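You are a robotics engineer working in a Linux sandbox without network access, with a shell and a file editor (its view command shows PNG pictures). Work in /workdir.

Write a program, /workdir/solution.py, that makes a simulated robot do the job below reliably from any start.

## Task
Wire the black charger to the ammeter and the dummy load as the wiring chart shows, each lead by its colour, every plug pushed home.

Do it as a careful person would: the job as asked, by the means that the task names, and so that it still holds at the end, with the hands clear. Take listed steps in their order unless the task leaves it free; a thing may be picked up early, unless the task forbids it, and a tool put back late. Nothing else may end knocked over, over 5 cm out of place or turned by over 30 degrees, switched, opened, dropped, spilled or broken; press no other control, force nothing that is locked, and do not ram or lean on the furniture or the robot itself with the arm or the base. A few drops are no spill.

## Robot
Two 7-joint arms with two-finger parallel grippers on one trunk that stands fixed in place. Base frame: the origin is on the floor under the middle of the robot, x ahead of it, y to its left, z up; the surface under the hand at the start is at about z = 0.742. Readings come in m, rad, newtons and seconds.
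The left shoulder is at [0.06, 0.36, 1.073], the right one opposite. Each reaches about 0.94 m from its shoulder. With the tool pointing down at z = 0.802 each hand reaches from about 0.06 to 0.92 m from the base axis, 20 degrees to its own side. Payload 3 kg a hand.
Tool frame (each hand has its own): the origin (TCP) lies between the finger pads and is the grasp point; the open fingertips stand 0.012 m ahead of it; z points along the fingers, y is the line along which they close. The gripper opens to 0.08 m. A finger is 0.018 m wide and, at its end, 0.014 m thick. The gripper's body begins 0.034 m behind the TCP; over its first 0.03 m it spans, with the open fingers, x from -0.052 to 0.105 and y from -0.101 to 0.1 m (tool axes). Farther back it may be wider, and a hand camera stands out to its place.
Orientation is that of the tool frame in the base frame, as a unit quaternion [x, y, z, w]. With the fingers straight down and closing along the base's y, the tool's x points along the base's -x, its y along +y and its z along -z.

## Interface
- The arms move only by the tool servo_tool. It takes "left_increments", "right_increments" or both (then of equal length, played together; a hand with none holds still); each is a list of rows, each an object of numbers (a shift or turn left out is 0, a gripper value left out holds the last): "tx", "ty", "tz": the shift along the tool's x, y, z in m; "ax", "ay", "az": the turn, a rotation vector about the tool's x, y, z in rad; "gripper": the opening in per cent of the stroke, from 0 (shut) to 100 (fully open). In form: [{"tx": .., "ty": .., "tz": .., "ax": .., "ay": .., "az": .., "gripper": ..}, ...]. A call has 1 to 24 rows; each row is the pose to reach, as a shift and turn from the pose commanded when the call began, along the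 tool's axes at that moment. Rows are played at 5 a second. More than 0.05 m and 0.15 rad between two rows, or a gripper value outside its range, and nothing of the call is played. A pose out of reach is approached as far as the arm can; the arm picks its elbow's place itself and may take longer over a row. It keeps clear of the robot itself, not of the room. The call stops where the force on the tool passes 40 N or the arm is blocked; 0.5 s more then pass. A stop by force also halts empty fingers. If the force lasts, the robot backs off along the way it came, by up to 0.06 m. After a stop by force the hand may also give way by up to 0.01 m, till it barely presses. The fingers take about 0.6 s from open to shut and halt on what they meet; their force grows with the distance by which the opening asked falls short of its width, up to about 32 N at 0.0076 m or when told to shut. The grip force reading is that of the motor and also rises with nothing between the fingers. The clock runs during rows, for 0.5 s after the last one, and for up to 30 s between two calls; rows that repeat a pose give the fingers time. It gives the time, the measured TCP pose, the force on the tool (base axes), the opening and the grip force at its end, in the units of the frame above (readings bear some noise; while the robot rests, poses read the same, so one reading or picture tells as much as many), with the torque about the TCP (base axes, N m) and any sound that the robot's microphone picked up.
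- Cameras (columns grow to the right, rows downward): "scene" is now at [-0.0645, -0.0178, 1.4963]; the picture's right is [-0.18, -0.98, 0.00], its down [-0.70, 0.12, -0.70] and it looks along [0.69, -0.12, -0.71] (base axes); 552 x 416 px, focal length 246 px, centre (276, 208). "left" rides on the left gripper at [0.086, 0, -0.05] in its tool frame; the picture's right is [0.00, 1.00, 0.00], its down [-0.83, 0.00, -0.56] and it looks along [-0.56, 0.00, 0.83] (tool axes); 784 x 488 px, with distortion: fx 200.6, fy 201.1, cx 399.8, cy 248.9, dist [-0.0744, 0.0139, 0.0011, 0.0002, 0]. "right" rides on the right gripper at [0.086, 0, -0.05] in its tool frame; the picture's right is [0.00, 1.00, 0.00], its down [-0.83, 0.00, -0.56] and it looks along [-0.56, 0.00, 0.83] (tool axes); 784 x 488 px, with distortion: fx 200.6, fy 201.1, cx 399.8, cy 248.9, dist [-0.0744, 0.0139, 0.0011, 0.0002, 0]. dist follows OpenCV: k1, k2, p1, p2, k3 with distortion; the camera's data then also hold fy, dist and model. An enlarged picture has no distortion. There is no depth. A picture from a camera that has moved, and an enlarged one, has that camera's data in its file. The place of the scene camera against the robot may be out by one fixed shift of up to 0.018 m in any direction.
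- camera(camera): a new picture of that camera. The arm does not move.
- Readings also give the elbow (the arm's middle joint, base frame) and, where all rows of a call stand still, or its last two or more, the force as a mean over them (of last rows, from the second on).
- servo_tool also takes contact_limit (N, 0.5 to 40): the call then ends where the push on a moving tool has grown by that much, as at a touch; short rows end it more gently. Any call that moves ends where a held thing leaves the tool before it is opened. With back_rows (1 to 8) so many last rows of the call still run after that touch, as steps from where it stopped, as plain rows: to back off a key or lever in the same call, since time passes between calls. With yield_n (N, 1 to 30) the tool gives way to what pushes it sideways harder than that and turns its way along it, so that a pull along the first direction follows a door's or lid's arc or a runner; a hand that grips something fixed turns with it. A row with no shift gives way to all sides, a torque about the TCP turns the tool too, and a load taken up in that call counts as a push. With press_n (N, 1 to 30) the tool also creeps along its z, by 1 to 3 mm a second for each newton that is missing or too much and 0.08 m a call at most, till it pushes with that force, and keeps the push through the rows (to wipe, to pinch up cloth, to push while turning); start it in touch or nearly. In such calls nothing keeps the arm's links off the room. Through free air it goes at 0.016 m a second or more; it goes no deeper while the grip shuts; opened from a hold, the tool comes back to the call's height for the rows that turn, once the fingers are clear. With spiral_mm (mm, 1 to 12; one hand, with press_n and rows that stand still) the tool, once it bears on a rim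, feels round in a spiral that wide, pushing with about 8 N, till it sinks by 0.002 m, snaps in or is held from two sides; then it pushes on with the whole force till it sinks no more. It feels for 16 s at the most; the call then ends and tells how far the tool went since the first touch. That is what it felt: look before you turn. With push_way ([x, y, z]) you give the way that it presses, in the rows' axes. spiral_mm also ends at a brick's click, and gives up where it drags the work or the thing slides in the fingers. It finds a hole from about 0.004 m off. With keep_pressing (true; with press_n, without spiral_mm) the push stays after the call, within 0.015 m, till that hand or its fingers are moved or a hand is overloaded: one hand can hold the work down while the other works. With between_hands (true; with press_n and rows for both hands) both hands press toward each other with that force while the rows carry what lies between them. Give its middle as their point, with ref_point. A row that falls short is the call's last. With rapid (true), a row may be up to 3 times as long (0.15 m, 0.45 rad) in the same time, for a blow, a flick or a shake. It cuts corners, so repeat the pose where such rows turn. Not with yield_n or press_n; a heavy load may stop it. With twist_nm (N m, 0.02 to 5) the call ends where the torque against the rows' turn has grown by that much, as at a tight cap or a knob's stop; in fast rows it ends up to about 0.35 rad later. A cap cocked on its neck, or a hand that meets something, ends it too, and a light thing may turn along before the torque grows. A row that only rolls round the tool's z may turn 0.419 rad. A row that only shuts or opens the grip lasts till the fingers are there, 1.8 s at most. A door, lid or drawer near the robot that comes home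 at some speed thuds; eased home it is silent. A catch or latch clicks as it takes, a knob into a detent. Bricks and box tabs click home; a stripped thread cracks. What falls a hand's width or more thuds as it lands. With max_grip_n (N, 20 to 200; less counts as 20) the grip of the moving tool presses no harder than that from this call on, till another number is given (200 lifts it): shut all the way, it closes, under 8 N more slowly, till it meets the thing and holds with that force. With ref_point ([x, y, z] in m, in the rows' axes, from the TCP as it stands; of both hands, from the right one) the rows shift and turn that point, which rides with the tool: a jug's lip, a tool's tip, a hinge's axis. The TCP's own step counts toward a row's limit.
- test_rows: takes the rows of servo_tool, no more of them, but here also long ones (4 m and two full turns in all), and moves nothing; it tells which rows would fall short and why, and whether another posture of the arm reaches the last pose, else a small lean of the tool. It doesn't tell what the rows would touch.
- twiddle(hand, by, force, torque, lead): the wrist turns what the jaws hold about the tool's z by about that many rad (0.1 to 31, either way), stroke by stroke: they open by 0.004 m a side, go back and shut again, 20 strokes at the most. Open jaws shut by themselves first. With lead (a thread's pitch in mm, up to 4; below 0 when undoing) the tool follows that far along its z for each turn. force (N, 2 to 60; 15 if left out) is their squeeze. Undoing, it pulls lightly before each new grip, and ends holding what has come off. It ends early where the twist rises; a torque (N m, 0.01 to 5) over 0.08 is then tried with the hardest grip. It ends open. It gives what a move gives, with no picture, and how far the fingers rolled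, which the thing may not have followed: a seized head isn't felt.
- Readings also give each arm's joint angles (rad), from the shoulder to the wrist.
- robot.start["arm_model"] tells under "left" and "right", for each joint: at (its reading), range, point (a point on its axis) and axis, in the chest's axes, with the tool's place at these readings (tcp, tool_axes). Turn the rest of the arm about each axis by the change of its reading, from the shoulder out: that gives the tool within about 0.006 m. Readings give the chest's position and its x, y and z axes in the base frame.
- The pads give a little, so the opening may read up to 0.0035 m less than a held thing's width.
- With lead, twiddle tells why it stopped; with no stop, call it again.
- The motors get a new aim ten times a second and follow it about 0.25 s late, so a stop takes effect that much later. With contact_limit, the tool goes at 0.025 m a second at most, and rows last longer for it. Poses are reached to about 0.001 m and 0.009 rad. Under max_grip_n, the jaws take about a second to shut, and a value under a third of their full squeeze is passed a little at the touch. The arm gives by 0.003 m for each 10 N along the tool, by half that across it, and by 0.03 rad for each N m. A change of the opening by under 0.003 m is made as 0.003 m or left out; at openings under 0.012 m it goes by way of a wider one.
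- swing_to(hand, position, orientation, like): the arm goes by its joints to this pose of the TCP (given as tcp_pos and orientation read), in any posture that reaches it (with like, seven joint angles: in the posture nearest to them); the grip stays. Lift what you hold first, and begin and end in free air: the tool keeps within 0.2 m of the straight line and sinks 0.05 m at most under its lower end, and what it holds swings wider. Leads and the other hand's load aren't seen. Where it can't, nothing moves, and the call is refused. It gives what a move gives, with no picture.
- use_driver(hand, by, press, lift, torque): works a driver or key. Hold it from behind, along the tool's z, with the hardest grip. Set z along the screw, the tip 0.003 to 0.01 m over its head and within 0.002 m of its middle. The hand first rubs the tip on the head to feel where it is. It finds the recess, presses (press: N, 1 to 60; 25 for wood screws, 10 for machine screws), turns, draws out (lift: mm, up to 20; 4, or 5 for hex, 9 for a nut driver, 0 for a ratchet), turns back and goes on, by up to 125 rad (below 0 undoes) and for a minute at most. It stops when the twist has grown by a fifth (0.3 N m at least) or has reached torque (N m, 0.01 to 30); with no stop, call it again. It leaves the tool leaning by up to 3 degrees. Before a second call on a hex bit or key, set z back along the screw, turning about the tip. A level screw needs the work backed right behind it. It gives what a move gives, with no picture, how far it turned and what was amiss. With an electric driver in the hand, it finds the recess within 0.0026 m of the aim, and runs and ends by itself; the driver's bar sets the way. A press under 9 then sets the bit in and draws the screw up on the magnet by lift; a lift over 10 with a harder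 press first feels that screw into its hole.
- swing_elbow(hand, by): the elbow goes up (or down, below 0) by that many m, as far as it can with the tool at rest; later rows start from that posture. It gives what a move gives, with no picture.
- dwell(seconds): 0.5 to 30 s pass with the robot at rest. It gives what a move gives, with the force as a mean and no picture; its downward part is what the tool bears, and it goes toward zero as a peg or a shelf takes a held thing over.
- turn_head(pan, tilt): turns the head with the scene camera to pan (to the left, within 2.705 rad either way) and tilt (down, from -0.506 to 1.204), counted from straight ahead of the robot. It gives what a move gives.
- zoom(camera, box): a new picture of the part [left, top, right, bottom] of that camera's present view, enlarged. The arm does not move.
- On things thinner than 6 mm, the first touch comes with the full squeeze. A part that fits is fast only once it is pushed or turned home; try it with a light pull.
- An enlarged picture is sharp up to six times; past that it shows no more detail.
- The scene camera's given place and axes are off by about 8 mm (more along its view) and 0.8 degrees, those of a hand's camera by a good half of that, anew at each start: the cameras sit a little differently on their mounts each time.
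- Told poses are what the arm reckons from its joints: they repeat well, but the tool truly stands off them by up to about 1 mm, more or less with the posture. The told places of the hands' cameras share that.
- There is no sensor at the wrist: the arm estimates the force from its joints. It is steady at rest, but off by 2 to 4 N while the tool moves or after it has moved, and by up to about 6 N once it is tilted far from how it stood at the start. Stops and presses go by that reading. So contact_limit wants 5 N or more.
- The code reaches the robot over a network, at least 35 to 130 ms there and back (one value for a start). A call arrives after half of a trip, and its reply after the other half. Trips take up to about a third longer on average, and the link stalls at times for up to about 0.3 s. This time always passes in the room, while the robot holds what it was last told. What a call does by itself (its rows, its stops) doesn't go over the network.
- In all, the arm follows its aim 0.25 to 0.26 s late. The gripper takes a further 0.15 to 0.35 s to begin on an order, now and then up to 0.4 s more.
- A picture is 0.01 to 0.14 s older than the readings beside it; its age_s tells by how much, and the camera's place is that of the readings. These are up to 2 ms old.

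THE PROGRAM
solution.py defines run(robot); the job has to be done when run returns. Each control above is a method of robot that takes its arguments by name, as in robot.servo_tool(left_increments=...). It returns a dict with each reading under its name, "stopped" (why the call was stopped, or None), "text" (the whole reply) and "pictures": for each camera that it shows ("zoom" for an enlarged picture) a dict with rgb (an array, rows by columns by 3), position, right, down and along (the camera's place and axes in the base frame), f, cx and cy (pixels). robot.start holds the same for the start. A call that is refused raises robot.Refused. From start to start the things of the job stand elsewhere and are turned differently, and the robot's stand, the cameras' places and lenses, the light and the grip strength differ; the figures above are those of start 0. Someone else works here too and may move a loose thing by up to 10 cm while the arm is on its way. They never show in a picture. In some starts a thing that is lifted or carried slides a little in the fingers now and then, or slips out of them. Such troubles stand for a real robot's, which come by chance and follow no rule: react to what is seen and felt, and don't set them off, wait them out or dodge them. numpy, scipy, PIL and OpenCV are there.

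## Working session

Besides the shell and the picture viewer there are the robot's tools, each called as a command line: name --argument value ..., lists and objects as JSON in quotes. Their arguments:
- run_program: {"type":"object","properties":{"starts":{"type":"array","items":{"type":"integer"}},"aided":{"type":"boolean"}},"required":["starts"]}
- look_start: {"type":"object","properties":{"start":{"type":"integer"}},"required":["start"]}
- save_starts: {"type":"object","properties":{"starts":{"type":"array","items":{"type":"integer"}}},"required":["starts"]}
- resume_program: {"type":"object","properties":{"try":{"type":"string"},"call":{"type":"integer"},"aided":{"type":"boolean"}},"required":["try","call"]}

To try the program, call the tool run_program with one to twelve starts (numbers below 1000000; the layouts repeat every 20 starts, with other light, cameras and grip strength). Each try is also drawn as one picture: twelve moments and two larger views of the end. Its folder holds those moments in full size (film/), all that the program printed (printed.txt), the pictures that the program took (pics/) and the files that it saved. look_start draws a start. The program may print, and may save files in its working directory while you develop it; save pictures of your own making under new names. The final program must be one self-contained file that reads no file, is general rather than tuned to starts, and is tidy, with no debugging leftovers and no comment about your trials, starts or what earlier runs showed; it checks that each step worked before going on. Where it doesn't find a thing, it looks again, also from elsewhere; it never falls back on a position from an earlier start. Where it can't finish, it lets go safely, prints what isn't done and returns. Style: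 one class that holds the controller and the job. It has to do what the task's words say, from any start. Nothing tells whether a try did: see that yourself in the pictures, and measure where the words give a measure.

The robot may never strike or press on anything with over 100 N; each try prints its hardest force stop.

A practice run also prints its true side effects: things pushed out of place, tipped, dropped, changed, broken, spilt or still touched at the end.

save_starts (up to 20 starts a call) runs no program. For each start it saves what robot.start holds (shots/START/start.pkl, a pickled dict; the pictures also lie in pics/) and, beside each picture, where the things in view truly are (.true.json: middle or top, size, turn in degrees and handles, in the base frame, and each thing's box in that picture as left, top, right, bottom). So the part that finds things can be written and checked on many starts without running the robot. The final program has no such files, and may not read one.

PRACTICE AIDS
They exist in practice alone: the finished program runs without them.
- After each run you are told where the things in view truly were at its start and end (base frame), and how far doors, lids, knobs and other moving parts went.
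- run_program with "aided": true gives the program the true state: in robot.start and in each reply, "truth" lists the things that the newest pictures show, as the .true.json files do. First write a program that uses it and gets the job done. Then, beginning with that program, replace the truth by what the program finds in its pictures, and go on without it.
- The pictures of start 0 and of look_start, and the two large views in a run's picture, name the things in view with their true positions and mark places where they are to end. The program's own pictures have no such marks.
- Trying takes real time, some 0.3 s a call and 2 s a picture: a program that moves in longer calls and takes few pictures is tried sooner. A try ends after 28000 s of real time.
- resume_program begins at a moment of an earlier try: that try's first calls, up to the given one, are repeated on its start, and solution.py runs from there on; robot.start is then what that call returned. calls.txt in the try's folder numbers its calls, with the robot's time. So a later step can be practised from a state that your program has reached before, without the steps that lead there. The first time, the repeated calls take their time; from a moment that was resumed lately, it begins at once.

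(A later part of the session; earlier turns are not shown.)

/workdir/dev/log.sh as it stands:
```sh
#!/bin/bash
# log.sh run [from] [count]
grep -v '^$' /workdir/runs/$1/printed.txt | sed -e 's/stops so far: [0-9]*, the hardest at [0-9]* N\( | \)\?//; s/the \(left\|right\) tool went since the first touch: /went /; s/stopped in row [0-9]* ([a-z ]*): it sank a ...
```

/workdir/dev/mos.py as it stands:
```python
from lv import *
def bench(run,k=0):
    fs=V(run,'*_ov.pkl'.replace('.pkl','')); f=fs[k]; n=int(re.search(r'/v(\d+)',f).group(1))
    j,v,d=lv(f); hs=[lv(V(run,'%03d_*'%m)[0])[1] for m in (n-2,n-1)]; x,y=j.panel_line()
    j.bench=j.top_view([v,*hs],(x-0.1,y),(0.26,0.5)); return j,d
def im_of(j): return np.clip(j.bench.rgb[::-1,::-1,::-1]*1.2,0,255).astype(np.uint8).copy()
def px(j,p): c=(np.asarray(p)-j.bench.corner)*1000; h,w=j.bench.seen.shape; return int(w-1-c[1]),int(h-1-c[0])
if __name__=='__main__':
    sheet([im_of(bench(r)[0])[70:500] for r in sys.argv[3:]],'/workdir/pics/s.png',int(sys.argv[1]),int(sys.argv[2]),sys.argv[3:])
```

```bash
cd /workdir; sed -n 300,580p dev/p_vision.py; cat dev/t_trk.py; cat dev/build.sh; cat dev/s.sh
```

```text
        rgb, seen = self.sample(views[0], grid)
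        for view in views[1:]:
            sharper, within = self.sample(view, grid)
            rgb[within] = sharper[within]
        pixels = self.project(views[0], grid).astype(np.float32)
        seen &= cv2.remap(self.standing_things(views[0]), pixels, None, cv2.INTER_NEAREST) == 0
        light = cv2.GaussianBlur((rgb * self.white[views[0].hand]).max(-1), (0, 0), 1.5)
        ground = cv2.morphologyEx(light, cv2.MORPH_CLOSE, cv2.getStructuringElement(cv2.MORPH_ELLIPSE, (29, 29)))
        shown = {colour: self.likeness(views[0], rgb, colour, ground) * seen for colour in CHART}
        cover = {colour: np.minimum(2 * layer, 1) for colour, layer in shown.items()}
        cover["black"] = np.minimum(2 * cv2.blur(np.clip(5 * shown["black"] - 4, 0, 1), (3, 3)), 1)
        cover["unseen"] = np.where(seen & (ground > 0.35 * np.median(ground[seen])), 0, 0.5)
        return Rec(views=views, corner=grid[0, 0], rgb=rgb, seen=seen, shown=shown, cover=cover)

    def clutter(self, points, but=()):
        """How far cables or other things cover some points of the bench, from 0 to 1, leaving out some layers."""
        cells = np.clip(np.round((points - self.bench.corner)[..., :2] * 1000).astype(int), 0, np.array(self.bench.seen.shape) - 1)
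        layers = [layer[cells[..., 0], cells[..., 1]] for name, layer in self.bench.cover.items() if name not in but]
        return float(np.max(layers, 0).mean())

    def clutter_round(self, at, yaw, but=()):
        """How far the ground that a plug and the fingers need at a spot is covered."""
        return self.clutter(at + np.mgrid[-0.05:0.025:0.003, -0.03:0.031:0.003, 0:1].reshape(3, -1).T @ self.plug_axes(yaw).T, but)

    def follow_cable(self, view, colour, start, yaw):
        """The direction, near a yaw, in which a thin line of a colour leaves a point, and how clear it is (0 to 1)."""
        angles, lengths = np.meshgrid(yaw + rad(np.arange(-72, 73, 3)), np.linspace(0.006, 0.03, 13))
        along = np.stack([np.cos(angles), np.sin(angles), 0 * angles], -1)
        (left, _), (line, seen), (right, _) = (self.sample(view, start + lengths[..., None] * along + aside * np.cross(UP, along))
                                               for aside in (-0.005, 0, 0.005))
        way = self.white[view.hand] * CABLE_TINT[colour]
        ridge = np.minimum((line - left) @ way, (line - right) @ way)
        strength = np.clip(ridge / (0.2 * np.median(left + right) / 2 + 3), 0, 1) * seen
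        loose = cv2.dilate(strength, np.ones((1, 5))).mean(0)
        return angles[0, np.argmax(loose + strength.mean(0))], float(loose.max())

    def has_cable(self, view, plug):
        return self.follow_cable(view, plug.colour, self.along(plug, BODY + TAIL) - 0.003 * UP, plug.yaw + np.pi)[1]

    def trace_cable(self, plug):
        """Points of a plug's cable, every 2 cm from its tail on, as far as it shows clearly. Where the plug
        itself is unclear, the cable is sought all round it."""
        def trace(yaw):
            points = [self.middle(plug) + (BODY / 2 + TAIL) * self.heading(yaw) - 0.003 * UP]
            for _ in range(7):
                yaw, clear = self.follow_cable(self.best_view(points[-1]), plug.colour, points[-1], yaw)
                if clear < 0.5:
                    break
                points.append(points[-1] + 0.02 * self.heading(yaw))
            return points[1:]

        return max((trace(plug.yaw + rad(turn)) for turn in ((180, 145, 215, 0, 35, -35) if plug.doubt > 0.25 else (180,))), key=len)

    def edge_crossing(self, colour):
        """A point at which a cable lies just inside the bench's front edge, and its yaw there; or None."""
        edge = np.array([self.panel_line()[0] - APRON, self.bench.corner[1], TABLE + 0.002])
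        row = int((edge[0] + 0.015 - self.bench.corner[0]) * 1000)
        shown = cv2.blur(self.bench.cover[colour][row:row + 3], (5, 3))[1]
        start = edge + [0.015, shown.argmax() / 1000, 0]
        yaw, clear = self.follow_cable(self.best_view(start), colour, start, 0.0)
        return (start + 0.012 * self.heading(yaw), yaw) if min(shown.max(), clear) > 0.5 else None

    def runs_under_charger(self, colour):
        """Whether a loose lead meets the charger's front edge between its feet. Black wouldn't show there."""
        if colour == "black" or len(self.free_sockets(colour)) < 2:
            return False
        place = self.places["charger"]
        edge = np.append(place[:2], TABLE + 0.002)
        grid = edge + np.mgrid[-0.004:-0.0005:0.001, -0.06:0.06:0.001, 0:1][..., 0].transpose(1, 2, 0) @ self.plug_axes(place[3]).T
        view = self.best_view(edge)
        rgb, seen = self.sample(view, grid)
        shows = ((self.tint(view, rgb, colour) > 0.3) & seen).any(0)
        return np.trim_zeros(~shows).size - (~shows).sum() >= 3

    def find_handle(self):
        """The middle and yaw of the nut spinner's handle, which is black between two yellow ends, or None."""
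        thick = cv2.erode((self.bench.shown["yellow"] > 0.3).astype(np.uint8), cv2.getStructuringElement(cv2.MORPH_ELLIPSE, (11, 11)))
        view, ends = self.bench.views[0], []
        for col, row in cv2.connectedComponentsWithStats(thick)[3][1:]:
            pixel = self.project(view, self.bench.corner + np.array([row, col, 0]) * 0.001)
            ends.append(self.point_at_height(view, pixel, TABLE + HANDLE_RADIUS))
        for a, b in product(ends, ends):
            if a[0] < b[0] and 0.7 < np.linalg.norm(b - a) / HANDLE_LENGTH < 1:
                if self.sample(view, np.linspace(a, b, 11)[None, 3:8])[0].max() < 0.7 * self.mat_light[view.hand]:
                    return Rec(at=(a + b) / 2, yaw=np.arctan2(*(b - a)[1::-1]))
        return None

    def runs_under_handle(self, colour, handle):
        """Whether a loose lead shows right up to the side of a handle that faces the work."""
        if handle is None or colour == "black" or len(self.free_sockets(colour)) < 2:
            return False
        along, aside = np.meshgrid(np.arange(-0.55, 0.55, 0.01) * HANDLE_LENGTH, -HANDLE_RADIUS - np.arange(0.004, 0.009, 0.001))
        grid = handle.at + np.stack([along, aside, 0 * along + 0.002 - HANDLE_RADIUS], -1) @ self.plug_axes(handle.yaw).T
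        view = self.best_view(handle.at)
        rgb, seen = self.sample(view, grid)
        return ((self.tint(view, rgb, colour) > 0.3) & seen).sum(1).min() >= 2

    def best_view(self, point):
        """The sharpest of the top view's pictures that shows a point with its surroundings."""
        around = point + 0.05 * np.array([[(1, 0, 0), (0, 1, 0), (-1, 0, 0), (0, -1, 0)]])
        return next((view for view in self.bench.views[:0:-1] if self.sample(view, around)[1].all()), self.bench.views[0])

    def has_ends(self, view, plug):
        """How much more of the plug's colour shows at its tail than at its pin, from -1 to 1."""
        beyond, across = np.meshgrid(np.linspace(0.003, 0.008, 6), [-0.002, 0, 0.002])
        spots = np.vstack([beyond + 0.002, -BODY - beyond])[..., None] * [1, 0, 0] + np.vstack([across] * 2)[..., None] * [0, 1, 0]
        rgb = self.sample(view, plug.at + spots @ self.plug_axes(plug.yaw).T)[0]
        shown = self.likeness(view, rgb, plug.colour, self.ground_light(view, plug))
        return float(shown[3:].mean() - shown[:3].mean())

    def surroundings(self, view, plug):
        along, across = np.meshgrid(np.linspace(-0.045, 0.02, 14), [-0.02, -0.016, -0.012, 0.012, 0.016, 0.02])
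        points = plug.at + along[..., None] * self.heading(plug.yaw) + across[..., None] * self.heading(plug.yaw + np.pi / 2)
        return self.sample(view, points)[0] * self.white[view.hand]

    def ground_light(self, view, plug):
        return np.percentile(self.surroundings(view, plug).max(-1), 65)

    def on_bench(self, view, plug):
        """The share of a plug's surroundings that has the bench's pale, even colour."""
        rgb = self.surroundings(view, plug)
        pale = (np.ptp(rgb, axis=-1) < 0.25 * rgb.max(-1)) & (rgb.max(-1) > 0.45 * self.mat_light[view.hand])
        return float(pale.mean())

    def find_plugs(self, colour):
        """Whatever looks like a plug of a colour in the top view, the least doubtful first."""
        own = self.bench.shown[colour]
        other = np.max([layer for c, layer in self.bench.shown.items() if c != colour], 0)
        shown = np.maximum(own, other * np.clip(2.5 * cv2.blur(own, (13, 13)), 0, 0.8))
        core = cv2.blur(shown, (9, 9))
        peaks = (core > 0.65) & (core >= cv2.dilate(core, np.ones((9, 9))))
        count, _, _, centres = cv2.connectedComponentsWithStats(cv2.dilate(peaks.astype(np.uint8), np.ones((3, 3))))
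        found, tried = [], []
        for score, row, col, yaw in sorted((self.match_plug(shown, col, row) for col, row in centres[1:count]), reverse=True):
            centre = self.bench.corner + np.array([row, col, 0]) * 0.001
            if score < 0.35 or len(tried) == 8 or any(np.linalg.norm(centre - point) < 0.011 for point in tried):
                continue
            tried.append(centre)
            view = self.best_view(centre)
            plugs = [self.fit_plug(view, colour, centre + BODY / 2 * self.heading(a), a) for a in (yaw, yaw + np.pi)]
            for plug in plugs:
                plug.doubt += (0.15 * (1 - self.has_cable(view, plug)) + 0.15 * (1 - self.has_ends(view, plug))
                               + max(0.65 - self.on_bench(view, plug), 0))
            found.append(min(plugs, key=lambda p: p.doubt))
        return sorted(found, key=lambda p: p.doubt)

    @staticmethod
    def match_plug(shown, col, row):
        """Best place and yaw of a plug's body near a cell of a top view in millimetres, with its score."""
        along, across = np.meshgrid(np.arange(-34, 35), np.arange(-23, 24), indexing="ij")
        a, b = along[10:-10, 8:-8], np.abs(across[10:-10, 8:-8])
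        inside = (np.abs(a) <= 13) & (b <= 5)
        outside = ((b >= 11) & (np.abs(a) <= 18)) | ((np.abs(a) >= 20) & (b >= 5) & (b <= 8))
        kernel = (inside / inside.sum() - outside / outside.sum()).astype(np.float32)
        best = (-1.0, row, col, 0.0)
        for yaw in rad(np.arange(0, 180, 7.5)):
            c, s = np.cos(yaw), np.sin(yaw)
            turned = cv2.remap(shown, (col + s * along + c * across).astype(np.float32),
                               (row + c * along - s * across).astype(np.float32), cv2.INTER_LINEAR)
            _, score, _, (j, i) = cv2.minMaxLoc(cv2.matchTemplate(turned, kernel, cv2.TM_CCORR))
            best = max(best, (score, row + c * (i - 10) - s * (j - 8), col + s * (i - 10) + c * (j - 8), yaw))
        return best

    def outline_edges(self, view, at, axes):
        """The edges that make up a plug's outline in a picture, as pairs of points in the plug's frame."""
        edges = []
        for solid, shortest in zip(self.plug_solids(), (0.002, 0.005, 0.005)):
            hull = solid[cv2.convexHull(self.project(view, at + solid @ axes.T).astype(np.float32), returnPoints=False)[:, 0]]
            for a, b in zip(hull, np.roll(hull, -1, 0)):
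                length = np.linalg.norm(b - a)
                cuts = np.linspace(a, b, int(length / 0.007) + 2)
                edges += list(zip(cuts, cuts[1:])) if length > shortest else []
        return np.array(edges)

    def edge_steps(self, view, edges, reach):
        """The step of colour across each of some straight edges, given for many trial poses as pairs of points."""
        ends = self.project(view, edges)
        line = ends[..., 1, :] - ends[..., 0, :]
        normals = line[..., None, ::-1] * [1, -1] / (np.linalg.norm(line, axis=-1)[..., None, None] + 1e-6)
        pixels = np.linspace(ends[..., 0, :], ends[..., 1, :], 6, axis=-2)[..., 1:-1, :]
        image = cv2.GaussianBlur(np.sqrt(view.rgb), (0, 0), 0.6 * reach)
        one, other = (cv2.remap(image, (pixels + side * reach * normals).reshape(len(edges), -1, 2).astype(np.float32), None,
                                cv2.INTER_LINEAR, borderMode=cv2.BORDER_REPLICATE) for side in (-1, 1))
        return np.linalg.norm((one - other).reshape(len(edges), -1, 4, 3).mean(2), axis=-1)

    def fit_edges(self, view, at, axes, edges, spread, tries=16000):
        """Shifts and turns a plug, within a spread along and about its own axes, till the given edges lie on
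        steps of colour in a sharp picture. Gives its place, its axes and the mean strength of the steps."""
        middle = np.array([-BODY / 2, 0, 0])
        eye, eye_axes = self.eye(view)
        lengths = np.linalg.norm(np.diff(self.project(view, at + edges @ axes.T), axis=1)[:, 0], axis=1)
        scale = view.focal[0] / ((at + axes @ middle - eye) @ eye_axes[:, 2])
        best = np.zeros((1, 6))
        for share, stray, gap in ((1, 1, 0.0005), (0.25, 0.15, 0.0004), (0.2, 0.08, 0.0003), (0.12, 0.04, 0.0002),
                                  (0.1, 0.02, 0.00015)):
            count = int(share * tries)
            moves = best[self.random.integers(len(best), size=count)] + stray * self.random.uniform(-1, 1, (count, 6)) * spread
            turns = axes @ Rotation.from_rotvec(moves[:, 3:]).as_matrix()
            places = at + (middle + moves[:, :3]) @ axes.T
            moved = places[:, None] + (edges - middle).reshape(-1, 3) @ turns.transpose(0, 2, 1)
            scores = np.sqrt(self.edge_steps(view, moved.reshape(count, -1, 2, 3), max(gap * scale, 1.2))) @ lengths / lengths.sum()
            order = np.argsort(-scores)
            best = moves[order[:max(count // 100, 5)]]
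        return places[order[0]] - turns[order[0]] @ middle, turns[order[0]], float(scores[order[0]])

    def held_plug(self, tool, hold):
        """The shoulder's place and the axes of a plug in the hand."""
        level = tool[1] @ self.axes_of(np.array([0, 0, 0, 0, hold[2], 0])).T
        return tool[0] + level @ [hold[0], 0, hold[1]], level

    def read_hold(self, view, hold):
        """How a plug really lies in the hand, from a close picture of its back: the outline of its body gives
        its place, and the rims of its tail give its pitch. Also tells how clear the outline is."""
        def ring(x, corners):
            points = np.insert(np.array(corners, float), 0, x, axis=1)
            return np.stack([points[:-1], points[1:]], 1)

        a, b = PLUG_HALF + 0.0001, FLAT + 0.0001
        back = np.array([CHAMFER - BODY, 0, 0])
        outline = ring(back[0], [(a, b), (b, a), (0, a), (-b, a), (-a, b), (-a, 0),
                                 (-a, -b), (-b, -a), (0, -a), (b, -a), (a, -b), (a, 0), (a, b)])
        outline = outline @ Rotation.from_euler("X", rad(45) * (view.opening > ON_CHAMFERS)).as_matrix()
        arc = np.array([(np.cos(t), np.sin(t)) for t in rad(np.arange(0, 181, 30))])
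        rims = np.vstack([ring(-BODY, 0.00445 * arc), ring(-BODY - TAIL, 0.00283 * arc)])
        tool = self.tool_in(view)
        at, axes, score = self.fit_edges(view, *self.held_plug(tool, hold + [0.001, 0.001, 0]), outline,
                                         [0.005, 0.003, 0.005, 0.04, 0, 0], tries=24000)
        pitches = rad(np.arange(-20, 20.1, 0.25))
        turns = axes @ Rotation.from_euler("Y", -pitches[:, None]).as_matrix()
        steps = self.edge_steps(view, at + axes @ back + np.einsum("nij,ekj->neki", turns, rims - back), 1.8)
        best = np.argmax(steps[:, :6].mean(1) * steps[:, 6:].mean(1))
        offset = turns[best].T @ (at + axes @ back - tool[0]) - back
        return np.array([offset[0], offset[2], hold[2] - pitches[best]]), score

    def tail_shows(self, view, colour, hold):
        """Whether no other lead hangs across the back of a held plug."""
        at, axes = self.held_plug(self.tool_in(view), hold)
        grid = np.stack(np.meshgrid([-BODY, -BODY - TAIL / 2], np.linspace(-0.004, 0.004, 9), np.linspace(-0.003, 0.0045, 9)), -1)
        rgb = self.sample(view, at + grid.reshape(1, -1, 3) @ axes.T)[0]
        shown = {c: self.tint(view, rgb, c) > 0.3 for c in CHART if c != "black"}
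        return shown.get(colour, ~np.any(list(shown.values()), 0)).mean() > 0.9

    def body_shows(self, view, plug):
        """The share of a plug's top that has its colour in a picture; what other leads hide counts half."""
        grid = np.stack(np.meshgrid(np.linspace(-0.026, -0.004, 12), np.linspace(-0.004, 0.004, 5), 0.005), -1)[:, :, 0]
        rgb = self.sample(view, plug.at + grid @ self.plug_axes(plug.yaw).T)[0]
        own, other = self.own_and_other(view, rgb, plug.colour, self.ground_light(view, plug))
        return float((own + other / 2).mean())

    def refine_plug(self, view, plug):
        """A lying plug's exact place in a close picture, or None if it isn't about where it was seen."""
        found = []
        for at, yaw in ((plug.at, plug.yaw), (plug.at - BODY * self.heading(plug.yaw), plug.yaw + np.pi)):
            axes = self.plug_axes(yaw)
            at, axes, score = self.fit_edges(view, at, axes, self.outline_edges(view, at, axes), [0.008, 0.007, 0, 0, 0, 0.25])
            fit = Rec(colour=plug.colour, at=at, yaw=np.arctan2(axes[1, 0], axes[0, 0]))
            fit.score = score * (1 + 0.3 * self.has_ends(view, fit))
            if self.body_shows(view, fit) > 0.6:
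                found.append(fit)
        return max(found, key=lambda fit: fit.score, default=None)

    @staticmethod
    def wrap(angle):
        return (angle + np.pi) % (2 * np.pi) - np.pi

    @staticmethod
    def box_distance(points, middle, yaw, half):
        """Distance of points from an upright box (negative inside)."""
        c, s = np.cos(yaw), np.sin(yaw)
        over = np.abs((points - middle) @ np.array([[c, -s, 0], [s, c, 0], [0, 0, 1]])) - half
        return np.linalg.norm(np.maximum(over, 0), axis=-1) + np.minimum(over.max(-1), 0)

    def case_distance(self, device, points):
        width, depth, height = DEVICES[device].size
        place = self.places[device]
        middle = np.append(place[:2], TABLE) + depth / 2 * self.heading(place[3])
        return self.box_distance(points, middle, place[3], np.array([depth / 2, width / 2, height]))

from mos import *
import os
for r in sys.argv[1:]:
    first=None; ims=[]; print(r)
    fs=V(r); ovs=V(r,'*_ov')
    for i,f in enumerate(fs):
        n=int(re.search(r'/v(\d+)',f).group(1))
        if not f.endswith('Z.pkl') or 'dev' in f or 'hold' in f: continue
        d=pickle.load(open(f,'rb')); pts=np.array(d['points'])
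        if pts.shape!=(3,) or abs(pts[2]-0.784)>0.003: continue
        j,v,d=lv(f); place=j.places['charger']
        if first is None: first=j.panel_marks(v,place); p0=place; last=place
        j.first_marks=first; t=time.time(); p,s=j.track_panel(v,last); last=p
        T=[t_ for t_ in d['truth'] if t_['name']=='tested charger']
        print('  v%d %s %s'%(n,f.split('_')[-1][:-4],v.hand[0]),'%.2f'%s,'track',np.r_[(p-p0)[:2]*1000,np.degrees(p-p0)[3]].round(1),'old',np.r_[(place-p0)[:2]*1000,np.degrees(place-p0)[3]].round(1),'%.1fs'%(time.time()-t),[(q['centre'],q['yaw']) for q in T])
        ims.append(cv2.cvtColor((j.panel_marks(v,p)*85).astype(np.uint8)[::-1,::-1],cv2.COLOR_GRAY2BGR))
        if len(ims)>=24: break
    sheet(ims,'/workdir/pics/s.png',6,241)
#!/bin/bash
cd /workdir/dev; k=${1:-dev}
{ cat p_head.py; echo 'class Wiring:'; cat p_motion.py p_vision.py p_job.py; if [ $k = exp ]; then cat tail_dev.py; fi; cat tail_$k.py; } > /workdir/solution.py; echo built $k
#!/bin/bash
# short log
X="${X:-landing\|went.*sank\|swing\|picked\|] look\|] devices\|calibrated\|rms\|heard: snap *$}" W=${W:-150} /workdir/dev/log.sh "$@" | sed 's/^\[ *\([0-9]*\)[.0-9]*\]/\1/; s/, /,/g'
```

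```bash
cd /workdir; cat dev/tail_dev.py; cat dev/tail_final.py; cat dev/mos.py; cat dev/tail_exp.py; cat dev/ed.py; ls runs | tail -12; df -h /workdir | tail -1
```

```text
import pickle, time, traceback
np.set_printoptions(precision=4, suppress=True, linewidth=220)
class Dev(Wiring):
    nv = 0; truth = []; extra = {}
    def log(self, *a): print('[%6.1f]' % self.reading['time_s'], *a, flush=True)
    def keep(self, tag, view, **extra):
        Dev.nv += 1
        d = dict(view.__dict__); d['rgb'] = cv2.imencode('.png', view.rgb.astype(np.uint8)[..., ::-1])[1].tobytes()
        pickle.dump(dict(view=d, mount=dict(self.mount), white=dict(self.white), mat_light=dict(self.mat_light), places=dict(self.places), seated=set(self.seated), truth=self.truth,
                         nominal=(self.nominal_at, self.nominal_axes), reading={k: v for k, v in self.reading.items() if k.startswith(('left', 'right'))}, **extra, **self.extra), open('v%03d_%s.pkl' % (Dev.nv, tag), 'wb'))
    def picture(self, hand):
        v = super().picture(hand); self.keep(self.tag, v); return v
    def close_up(self, hand, points, margin):
        v = super().close_up(hand, points, margin); self.keep(self.tag + 'Z', v, points=points); return v
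    def __init__(self, robot):
        outer = self
        class R:
            Refused = robot.Refused; start = robot.start
            def __getattr__(s, n):
                def f(**k):
                    r = getattr(robot, n)(**k)
                    if n in ('camera', 'zoom'): outer.truth = r.get('truth', [])
                    if n == 'test_rows' and 'fall short' in r['text']: outer.log('   test:', r['text'][:150])
                    if n == 'swing_to': outer.log('   swing', r[k['hand'] + '_joint angles'])
                    if n == 'servo_tool':
                        ex = [x for x in r['text'].split('\n') if not x.startswith(('left', 'right', 'chest', 'head', 'time', 'stops so far'))]
                        if ex: outer.log('   *', ' | '.join(x.split('; the commanded')[0][:110] for x in ex), '@' + next(f.name for f in traceback.extract_stack()[::-1] if f.name not in ('f', 'servo', 'move', 'nudge', 'lean')))
                    return r
                return f
        self.tag = 'x'
        super().__init__(R())
    def true_plugs(self, colour): return [t for t in self.truth if t['name'] == colour + ' banana plug']
    def err(self, p):
        T = self.true_plugs(p.colour); c = p.at - 0.0115 * self.heading(p.yaw)
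        return min(((c - t['centre']) for t in T), key=np.linalg.norm)[:2] * 1000 if T else np.zeros(2)
    def move(self, hand, *path, **k):
        try: return super().move(hand, *path, **k)
        except Setback as e:
            if 'short' in str(e): self.log('   SHORT at', np.r_[self.here(hand)[:3], np.degrees(self.here(hand)[3:])].round(3), 'goal', np.r_[path[-1][:3], np.degrees(path[-1][3:])].round(3), self.reading[hand + '_joint angles'], [f.name for f in traceback.extract_stack()[-4:-1]])
            raise
    def find_devices(self):
        self.tag = 'dev'; super().find_devices(); self.log('devices', self.places)
    def calibrate(self):
        self.tag = 'cal'; super().calibrate(); self.log('calibrated', self.places, self.mount)
        S = self.S; r = np.array([(self.project(s.view, self.socket(s.device, s.colour)) - s.pixel) * s.metres * 1000 for s in S])
        self.log('  n', len(S), 'rms mm', np.sqrt((r ** 2).mean(0)), 'max', np.abs(r).max())
    def adjust(self, S): self.S = S; super().adjust(S)
    def look_round(self, attempt=0):
        self.tag = 'ov'; super().look_round(attempt)
        self.log('look', attempt, ' '.join('%s(%.3f,%.3f,%d|%.2f e%.0f)' % (p.colour[0], *p.at[:2], np.degrees(p.yaw), p.doubt, np.linalg.norm(self.err(p))) for p in self.loose),
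                 [(t['centre'], t['yaw']) for t in self.truth if t['name'] == 'tested charger'])
    def next_move(self):
        t = time.time(); m = super().next_move()
        if m: self.log('MOVE', m.act.__name__, m.plug.colour, m.hand, getattr(m, 'device', ''), 'c%.2f' % m.cost, [np.r_[p[:2].round(3), np.degrees(p[3:]).round()].tolist() for p in m.path], 'v%d' % Dev.nv, 'stuck', ''.join(p.colour[0] for p in self.stuck), '%.0fs' % (time.time() - t))
        else: self.log('no move', 'v%d' % Dev.nv)
        return m
    def inspect(self, hand, plug, yaw, tol):
        self.tag = 'pick'; self.extra = dict(plug=dict(plug.__dict__)); super().inspect(hand, plug, yaw, tol)
    def grip(self, hand, opening):
        r = super().grip(hand, opening)
        if opening == 0 and not 0.0115 < self.opening(hand) < 0.013: self.log('  WIDTH', self.opening(hand), self.reading[hand + '_grasp_force'], self.here(hand)[:3])
        return r
    def pick(self, move):
        self.colour = move.plug.colour; h = super().pick(move)
        self.log('  picked', 'err', self.err(move.plug).round(1), 'hold', h * [1000, 1000, 57.3], 'w', self.opening(move.hand), 'grip', self.reading[move.hand + '_grasp_force'])
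        return h
    def landing(self, plug, pose):
        o = super().landing(plug, pose); d = self.shifted(pose, o * self.heading(plug.yaw)); self.log('  landing %.3f clutter %.2f thr %.2f' % (o, self.finger_clutter(d, plug.colour), self.threading(d, plug.colour))); return o
    def true_hold(self, hand, colour):
        pose = self.here(hand); T = self.true_plugs(colour)
        if not T: return None
        t = min(T, key=lambda t: np.linalg.norm(t['centre'] - pose[:3])); pitch = rad(t['tilt'] - 90)
        F = Rotation.from_euler('ZX', [pose[3], pose[5]]).as_matrix(); c = F.T @ (t['centre'] - pose[:3]); pitch /= np.cos(pose[5])
        sh = c + 0.0115 * np.array([np.cos(pitch), 0, np.sin(pitch)])
        return np.array([sh[0] * np.cos(pitch) + sh[2] * np.sin(pitch), -sh[0] * np.sin(pitch) + sh[2] * np.cos(pitch), pose[4] - pitch]), c[1]
    def measure_hold(self, hand, colour, hold):
        self.tag = 'hold'; self.extra = dict(hold=hold, colour=self.colour); K = np.array([1000, 1000, 57.3])
        r = super().measure_hold(hand, colour, hold); th = self.true_hold(hand, self.colour); h = hold if r is None else r
        self.log('  hold', (hold * K).round(1), '>', 'unclear' if r is None else (h * K).round(1), 'err', th and ((h - th[0]) * K).round(1), 'w', self.opening(hand))
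        return r
    def lean(self, hand, push, rest):
        super().lean(hand, push, rest)
        if not hasattr(self, 'seat'): return
        F = Rotation.from_euler('Z', self.seat[3]).as_matrix()
        self.leans.append('%.0f/%.0f@%.1f' % (*(F.T @ (rest - self.force(hand)))[:2], (F.T @ (self.here(hand) - self.seat)[:3])[0] * 1000))
    def push_home(self, hand, seat, rest):
        self.seat, self.leans = seat, []; home = super().push_home(hand, seat, rest); F = Rotation.from_euler('Z', seat[3]).as_matrix()
        self.log('  INSERT', home, (F.T @ (self.here(hand) - seat)[:3] * 1000).round(1), ' '.join(self.leans))
        return home
    def run_rest(self):
        self.find_devices = self.calibrate = lambda: None; self.run()
    def lift_clear(self, hand, opening):
        super().lift_clear(hand, opening)
        if self.here(hand)[2] < TABLE + 0.19: self.log('  LOW after lift', self.here(hand)[:3], self.force(hand))
    def run(self):
        super().run(); self.log('END seated', len(self.seated))

def run(robot):
    try: Dev(robot).run()
    except KeyboardInterrupt: pass
    except Exception: print('\n'.join(l for l in traceback.format_exc().split('\n') if '^' not in l and '~~' not in l))
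    print('\n' * 3000 + 'end')

def resumed(robot, run, n):
    import glob, re
    d = pickle.load(open(glob.glob('/workdir/runs/%s/v%03d_*.pkl' % (run, n))[0], 'rb'))
    first = pickle.load(open('/workdir/shots/%d/start.pkl' % (int(re.search(r'start(\d+)', run).group(1)) % 20), 'rb'))
    now = robot.start
    class P:
        Refused = robot.Refused; start = dict(first, pictures={h: robot.camera(camera=h)['pictures'][h] for h in HANDS})
        def __getattr__(s, n): return getattr(robot, n)
    j = Dev(P()); j.reading = dict(first, **now)
    j.mount, j.white, j.mat_light, j.places, j.seated = d['mount'], d['white'], d['mat_light'], d['places'], d['seated']
    j.nominal_at, j.nominal_axes = d['nominal']
    for h in HANDS: j.aim[h] = np.zeros(6); j.aim[h] = j.here(h)
    return j

def guarded(f):
    def run(robot):
        try: f(robot)
        except Exception: print('\n'.join(l for l in traceback.format_exc().split('\n') if '^' not in l and '~~' not in l))
        print('\n' * 3000 + 'end')
    return run


def run(robot):
    Wiring(robot).run()
from lv import *
def bench(run,k=0):
    fs=V(run,'*_ov.pkl'.replace('.pkl','')); f=fs[k]; n=int(re.search(r'/v(\d+)',f).group(1))
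    j,v,d=lv(f); hs=[lv(V(run,'%03d_*'%m)[0])[1] for m in (n-2,n-1)]; x,y=j.panel_line()
    j.bench=j.top_view([v,*hs],(x-0.1,y),(0.26,0.5)); return j,d
def im_of(j): return np.clip(j.bench.rgb[::-1,::-1,::-1]*1.2,0,255).astype(np.uint8).copy()
def px(j,p): c=(np.asarray(p)-j.bench.corner)*1000; h,w=j.bench.seen.shape; return int(w-1-c[1]),int(h-1-c[0])
if __name__=='__main__':
    sheet([im_of(bench(r)[0])[70:500] for r in sys.argv[3:]],'/workdir/pics/s.png',int(sys.argv[1]),int(sys.argv[2]),sys.argv[3:])

@guarded
def run(robot):
    j = resumed(robot, '031_start9', 114); hand = 'left'; j.tag = 'x'
    def greens():
        j.travel(hand, j.camera_pose(hand, (0.5, 0.33, TABLE + 0.2), 0, rad(-5)), opening=0)
        j.close_up(hand, (0.51, 0.32, TABLE), 0.1)
        G = sorted([np.array(t['centre']) for t in j.true_plugs('green')], key=lambda c: -c[1]); j.log('greens', G); return G
    G = greens()
    for k, (way, depth, yaw) in enumerate((((0.3, 0.95, 0), 0.0015, -0.4), ((1, 0, 0), 0.0015, -0.4), ((0, -1, 0), 0.0015, -0.4), ((-1, 0, 0), 0.001, -0.4), ((0, 1, 0), 0.0025, 1.1))):
        c = G[0] + (0.009 * np.array([0.4, 0.92, 0]) if k == 0 else 0)
        p = np.array([c[0] - 0.002, c[1], TABLE + 0.013 + 0.012, yaw, 0, 0])
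        j.travel(hand, j.shifted(p, 0.03 * UP), opening=0); j.move(hand, j.shifted(p, 0.005 * UP), step=0.01); j.settle(hand, j.shifted(p, 0.005 * UP))
        f0 = j.force(hand)
        j.move(hand, j.shifted(p, -depth * UP), step=0.002, touch=7); j.log('down', (j.here(hand) - p)[:3] * 1000, j.force(hand) - f0)
        j.move(hand, j.shifted(p, 0.04 * np.array(way) - depth * UP), step=0.004, touch=12); j.log('slid', (j.here(hand) - p)[:3] * 1000, j.force(hand) - f0)
        j.move(hand, j.shifted(j.here(hand), 0.03 * UP), step=0.01)
        G = greens()
def sub(path, old, new, count=1):
    s=open(path).read(); assert old in s, (path, old[:60]); open(path,'w').write(s.replace(old,new,count))
def swap(path, first, nxt, new):
    s=open(path).read(); a=s.index(first); b=s.index(nxt,a+1) if nxt else len(s); open(path,'w').write(s[:a]+new+s[b:])
H,M,Vv,J,T=['/workdir/dev/'+f for f in ('p_head.py','p_motion.py','p_vision.py','p_job.py','tail_dev.py')]
029_start18
030_start16
031_start1
031_start8
031_start9
032_start9
033_start9
034_start9
035_start14
035_start2
035_start8
035_start9
/dev/vda        252G  6.1G   76G   8% /
```

```bash
cd /workdir; export X='landing\|went.*sank\|swing\|picked\|] devices\|calibrated\|rms\|heard: snap *|* *@'; W=170 dev/s.sh 035_start14 | sed -n 1,90p; cat dev/lv.py
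```

```text
46 look 0 r(0.477,-0.136,52|0.05 e1) r(0.441,-0.108,51|0.06 e1) y(0.537,0.030,-105|0.05 e2) y(0.493,0.043,-105|0.07 e2) b(0.553,-0.056,69|0.11 e0) b(0.596,-0.072,69|
54 MOVE draw black right c1.15 [[0.548,-0.194,72,8,0],[0.48,-0.274,72,8,0]] v16 stuck b 8s
65 WIDTH 0.0023 36.9 [ 0.5486 -0.1945 0.7551]
86 look 0 r(0.476,-0.136,52|0.05 e1) r(0.440,-0.108,52|0.05 e1) y(0.537,0.030,-105|0.05 e1) y(0.493,0.042,-105|0.06 e2) b(0.552,-0.056,69|0.12 e1) b(0.539,-0.156,71|
93 MOVE wire yellow left ammeter c2.06 [[0.498,0.063,-106,27,0],[0.632,-0.049,-0,27,0]] v20 stuck 7s
119 hold [ 21.6 -12.2 27. ] > [ 23.1 -12.4 23.8] err [0.8 0.3 0.6] w 0.0121
130 INSERT True [ 1.3 -0.1 0.2] 12/-3@-2.4 8/-1@0.8 -0/4@1.4 0/2@1.3
147 look 0 r(0.477,-0.136,52|0.04 e1) r(0.440,-0.108,51|0.06 e1) y(0.537,0.029,-109|0.06 e2) b(0.540,-0.156,71|0.11 e0) b(0.553,-0.056,69|0.11 e0) g(0.433,-0.027,-10
147 MOVE relay yellow left c0.45 [[0.543,0.045,-109,8,0],[0.542,0.183,-44,8,0]] v26 stuck 4s
175 * TOUCH row 5 @lay_down
190 look 0 r(0.477,-0.136,52|0.05 e1) r(0.440,-0.108,51|0.05 e1) y(0.564,0.177,-19|0.06 e1) b(0.540,-0.156,71|0.11 e1) b(0.553,-0.056,69|0.11 e0) g(0.478,-0.036,-100
198 MOVE wire yellow right load c1.35 [[0.543,0.185,-20,27,0],[0.632,-0.155,0,27,0]] v31 stuck 8s
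231 hold [ 22.5 -12.9 26.8] > [ 22.8 -13.3 26.8] err [-0.3 -0.2 -0.4] w 0.0121
243 INSERT True [-0. 0.6 0.3] 11/1@-3.6 10/1@-0.0 1/-2@-0.0
259 look 0 r(0.440,-0.108,52|0.05 e1) r(0.476,-0.136,52|0.05 e1) b(0.539,-0.156,71|0.14 e1) b(0.552,-0.056,69|0.26 e1) g(0.432,-0.027,-100|0.05 e2) g(0.477,-0.036,-1
259 MOVE wire black right load c1.45 [[0.532,-0.176,72,27,0],[0.632,-0.243,0,27,0]] v37 stuck 3s
284 hold [ 21.8 -12.9 27. ] > [ 22.5 -14. 24.5] err [ 0.5 -0.1 -0.1] w 0.0121
294 INSERT True [ 1.3 0.1 -0.4] 10/0@-3.2 7/1@1.3 3/0@1.3
315 look 0 r(0.476,-0.135,52|0.05 e1) r(0.440,-0.108,51|0.05 e1) b(0.553,-0.057,67|0.26 e1) g(0.432,-0.027,-100|0.06 e2) g(0.477,-0.036,-100|0.07 e2)
315 MOVE wire black right charger c2.46 [[0.545,-0.076,67,22,0],[0.603,0.117,14,22,0]] v43 stuck 2s
Trying again: the plug has slid too far in the fingers
364 look 0 r(0.456,-0.099,45|0.07 e1) r(0.476,-0.135,52|0.13 e1) b(0.557,0.112,16|0.19 e1) g(0.432,-0.027,-100|0.04 e1) g(0.477,-0.035,-100|0.06 e2)
370 MOVE wire black left charger c0.88 [[0.536,0.105,16,27,0],[0.602,0.117,14,27,0]] v50 stuck 6s
391 hold [ 21.9 -13.5 27.2] > unclear err [ 0.1 -1.1 -1.9] w 0.0121
409 INSERT True [ 1.3 2.1 -0.9] 11/-3@-4.4 17/-3@-3.5 13/1@1.3 2/2@1.3
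425 look 0 r(0.477,-0.135,52|0.09 e1) r(0.474,-0.092,41|0.14 e1) g(0.433,-0.027,-100|0.07 e2) g(0.478,-0.036,-100|0.08 e2)
425 MOVE wire green left charger c2.25 [[0.437,-0.006,-101,27,0],[0.593,0.161,14,27,0]] v57 stuck 2s
452 hold [ 21.6 -13. 27. ] > [ 22.8 -13.2 27.3] err [ 0.1 -0. -0. ] w 0.0121
463 INSERT True [-0.4 0.1 0.3] 10/-0@-4.4 8/-1@-0.4 4/-0@-0.4
481 look 0 r(0.477,-0.136,52|0.09 e1) r(0.474,-0.092,41|0.15 e1) g(0.478,-0.036,-99|0.08 e2)
481 MOVE wire green left load c2.75 [[0.482,-0.014,-100,27,0],[0.632,-0.199,0,27,0]] v64 stuck 2s
512 hold [ 22.2 -12.9 27.3] > [ 23.3 -12.9 27.3] err [ 0.3 -0.1 -0.5] w 0.0121
523 INSERT True [ 1.4 -0.4 0.1] 8/-3@-3.3 8/-2@1.4 2/2@1.4
543 look 0 r(0.477,-0.135,52|0.09 e1) r(0.480,-0.091,41|0.14 e0)
549 MOVE wire red right ammeter c3.58 [[0.463,-0.153,53,27,0],[0.633,-0.001,-0,27,0]] v70 stuck 6s
577 hold [ 21.9 -12.6 27.4] > [ 22.3 -12.6 27.6] err [-0.8 -0.2 0.6] w 0.0121
590 INSERT True [-0.2 1.1 0.4] 11/4@-4.6 16/3@-4.0 16/2@-0.1 2/-4@-0.2 1/-2@-0.2
611 look 0 r(0.484,-0.093,27|0.09 e1)
617 MOVE wire red left charger c2.77 [[0.464,-0.103,28,27,0],[0.612,0.075,14,27,0]] v76 stuck 4s
646 hold [ 21.3 -12.7 27. ] > [ 21.1 -12.2 27.7] err [-0. 0.1 0.3] w 0.0121
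650 * went [0,-0.0001,-0.0004] @feel_in
668 INSERT False [-19. 0.2 0.5] 2/0@-19.0
671 hold [ 21.1 -12.2 27.7] > [ 21.3 -12.3 28. ] err [ 0.5 0.3 -0.1] w 0.0121
676 * went [0.0005,-0.0013,0.0003] @feel_in
695 INSERT False [-18.8 -1.6 0.2] 1/0@-18.8
Trying again: the red plug didn't go into the charger
729 look 0 r(0.453,0.008,-2|0.19 e1)
735 MOVE wire red right charger c1.44 [[0.431,0.009,-2,27,0],[0.612,0.075,14,27,0]] v84 stuck 7s
747 WIDTH 0.0164 37.2 [0.4308 0.0092 0.7615]
760 hold [ 21.9 -13. 27. ] > unclear err [-0. -2.6 -0. ] w 0.0164
764 * went [0.0014,-0.0009,-0.0013] @feel_in
782 INSERT False [-18.4 -0.8 -0.7] 0/-1@-18.4
785 hold [ 21.9 -13. 27. ] > [ 20.8 -12.1 24.2] err [0.5 0.4 0.2] w 0.0121
789 * went [0.0001,0.0002,-0.0001] @feel_in
807 INSERT False [-18.6 0. 1. ] 2/1@-18.6
Trying again: the red plug didn't go into the charger
835 look 0 r(0.515,0.130,17|0.05 e1)
835 MOVE wire red right charger c0.84 [[0.495,0.123,17,27,0],[0.613,0.062,14,27,0]] v92 stuck 3s
848 WIDTH 0.0168 37.1 [0.4939 0.1228 0.761 ]
858 hold [ 21.8 -12.5 27.2] > [ 23.2 -10.9 40. ] err [ 1.2 -0.2 13.3] w 0.0168
863 * went [0.0036,-0.0013,0.006] @feel_in
883 INSERT False [-12.8 -3.3 6.4] 4/-2@-12.8 2/-2@-12.8
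886 hold [ 23.2 -10.9 40. ] > [ 25.6 -13.5 49.5] err [ 6.2 -2.8 33.2] w 0.0121
890 * went [0.0002,-0.0005,0.0002] @feel_in
915 INSERT False [ 8.2 -4.7 -5.2] 11/1@-9.1 16/3@-7.7 18/2@-3.5 20/2@-0.4 19/3@4.2 19/3@8.4 4/0@8.2
Trying again: the red plug didn't go into the charger
932 * TOUCH row 2 @recover
950 look 0 r(0.475,0.153,30|0.04 e0)
957 MOVE wire red left charger c1.40 [[0.456,0.142,30,27,0],[0.625,0.064,14,27,-9]] v100 stuck 7s
981 hold [ 21.8 -13.1 26.9] > [ 22.5 -12.8 27.7] err [0.6 0.6 0.6] w 0.0121
1002 INSERT False [-9.7 2.3 4.5] 9/-1@-10.5 16/-2@-9.5 4/2@-9.5 4/1@-9.6 1/1@-9.7
1005 hold [ 22.5 -12.8 27.7] > [ 23.3 -13.3 33.7] err [0.5 0.6 0.4] w 0.0121
1022 INSERT False [-2.5 -6.8 1.6] 
Trying again: the red plug didn't go into the charger
1036 * TOUCH row 3 @recover
1055 look 0 r(0.475,0.057,4|0.08 e1)
1062 MOVE wire red right charger c1.54 [[0.453,0.055,4,27,0],[0.628,0.062,14,27,-15]] v108 stuck 5s
1088 hold [ 21.9 -11.9 27.1] > [ 21.7 -10.8 26.3] err [-0.4 0.1 -0.6] w 0.0121
1116 INSERT False [ 7.3 -3.3 -1.8] 13/3@-8.9 18/3@-8.8 18/2@-5.5 20/2@-2.1 21/2@1.3 20/3@5.2 25/-1@8.9 -1/-4@8.7 7/-2@8.0 2/-1@7.3
1119 hold [ 21.7 -10.8 26.3] > [ 20.9 -10.6 24.6] err [ 0. 0. -0.2] w 0.0121
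1125 * went [0.0056,-0.0024,0.0021] @feel_in
1151 INSERT False [ 7.7 -5.6 1.3] 13/4@-5.9 17/3@-3.6 20/2@-0.5 17/2@3.2 19/2@7.5 27/3@10.1 5/-4@8.1 3/-1@7.7
Trying again: the red plug didn't go into the charger
1180 look 0 r(0.515,0.145,23|0.05 e1)
1180 MOVE wire red right charger c1.47 [[0.495,0.137,23,27,0],[0.641,0.067,14,27,-24]] v116 stuck 2s
Trying again: the charger has been moved
1219 * TOUCH row 2 @recover
1238 look 0 r(0.455,0.155,32|0.06 e1)
1238 MOVE wire red right charger c2.07 [[0.437,0.143,33,27,0],[0.641,0.067,14,27,-24]] v122 stuck 2s
Trying again: the charger has been moved
import sys,pickle,time,glob,re
exec(open('/workdir/solution.py').read().split('import pickle, time, traceback')[0])
np.set_printoptions(precision=4, suppress=True, linewidth=220)
class Fake:
    Refused=Exception
    def __init__(s,n): s.start=pickle.load(open(f'/workdir/shots/{n%20}/start.pkl','rb'))
_F={}
def lv(f):
    d=pickle.load(open(f,'rb')); n=int(re.search(r'start(\d+)',f).group(1))%20
    if n not in _F: _F[n]=Fake(n)
    j=Wiring(_F[n]); v=Rec(**d['view']); v.rgb=cv2.imdecode(np.frombuffer(v.rgb,np.uint8),1)[...,::-1].astype(np.float32)
    j.mount=d['mount']; j.white=d['white']; j.places=d['places']; j.seated=d['seated']; j.nominal_at,j.nominal_axes=d['nominal']
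    j.mat_light=d.get('mat_light',j.mat_light); j.reading=dict(j.reading,**d['reading'])
    return j,v,d
def bgr(v): return np.ascontiguousarray(v.rgb[...,::-1].astype(np.uint8))
def draw(j,v,im,at,axes,col=(255,0,255),s=1):
    for so in j.plug_solids():
        h=cv2.convexHull(((j.project(v,at+so@axes.T)+0.5)*s*16-8).astype(np.int32)); cv2.polylines(im,[h],True,col,1,cv2.LINE_AA,4)
def sheet(ims,out,cols=3,W=520,names=None):
    ims=[cv2.resize(i,None,fx=W/i.shape[1],fy=W/i.shape[1],interpolation=cv2.INTER_AREA if W<i.shape[1] else cv2.INTER_CUBIC) for i in ims]
    H=max(i.shape[0] for i in ims); S=np.zeros(((len(ims)+cols-1)//cols*H,cols*W,3),np.uint8)
    for k,i in enumerate(ims):
        if names: cv2.putText(i,names[k],(3,14),0,0.5,(255,0,255),1)
        S[k//cols*H:k//cols*H+i.shape[0],k%cols*W:k%cols*W+min(W,i.shape[1])]=i[:,:W]
    cv2.imwrite(out,S)
def V(run,pat='*'):
    return sorted(glob.glob(f'/workdir/runs/{run}/v{pat}.pkl'))
if __name__=='__main__':
    # lv.py run cols W n n n
    run=sys.argv[1]; fs=[V(run,'%03d_*'%int(n))[0] for n in sys.argv[4:]]
    sheet([bgr(lv(f)[1]) for f in fs],'/workdir/pics/s.png',int(sys.argv[2]),int(sys.argv[3]),[f.split('/')[-1][:-4] for f in fs])
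def crop(run,n,p,m=0.1,j0=None):
    f=V(run,'%03d_*'%n)[0]; j,v,d=lv(f)
    c=j.project(v,p); r=np.abs(j.project(v,np.array(p)+[0,m,0])-c).max()
    im=cv2.getRectSubPix(bgr(v),(int(2*r),int(1.4*r)),(float(c[0]),float(c[1])))[::-1,::-1]
    return np.ascontiguousarray(np.clip((im/255.)**0.6*255,0,255).astype(np.uint8))
```

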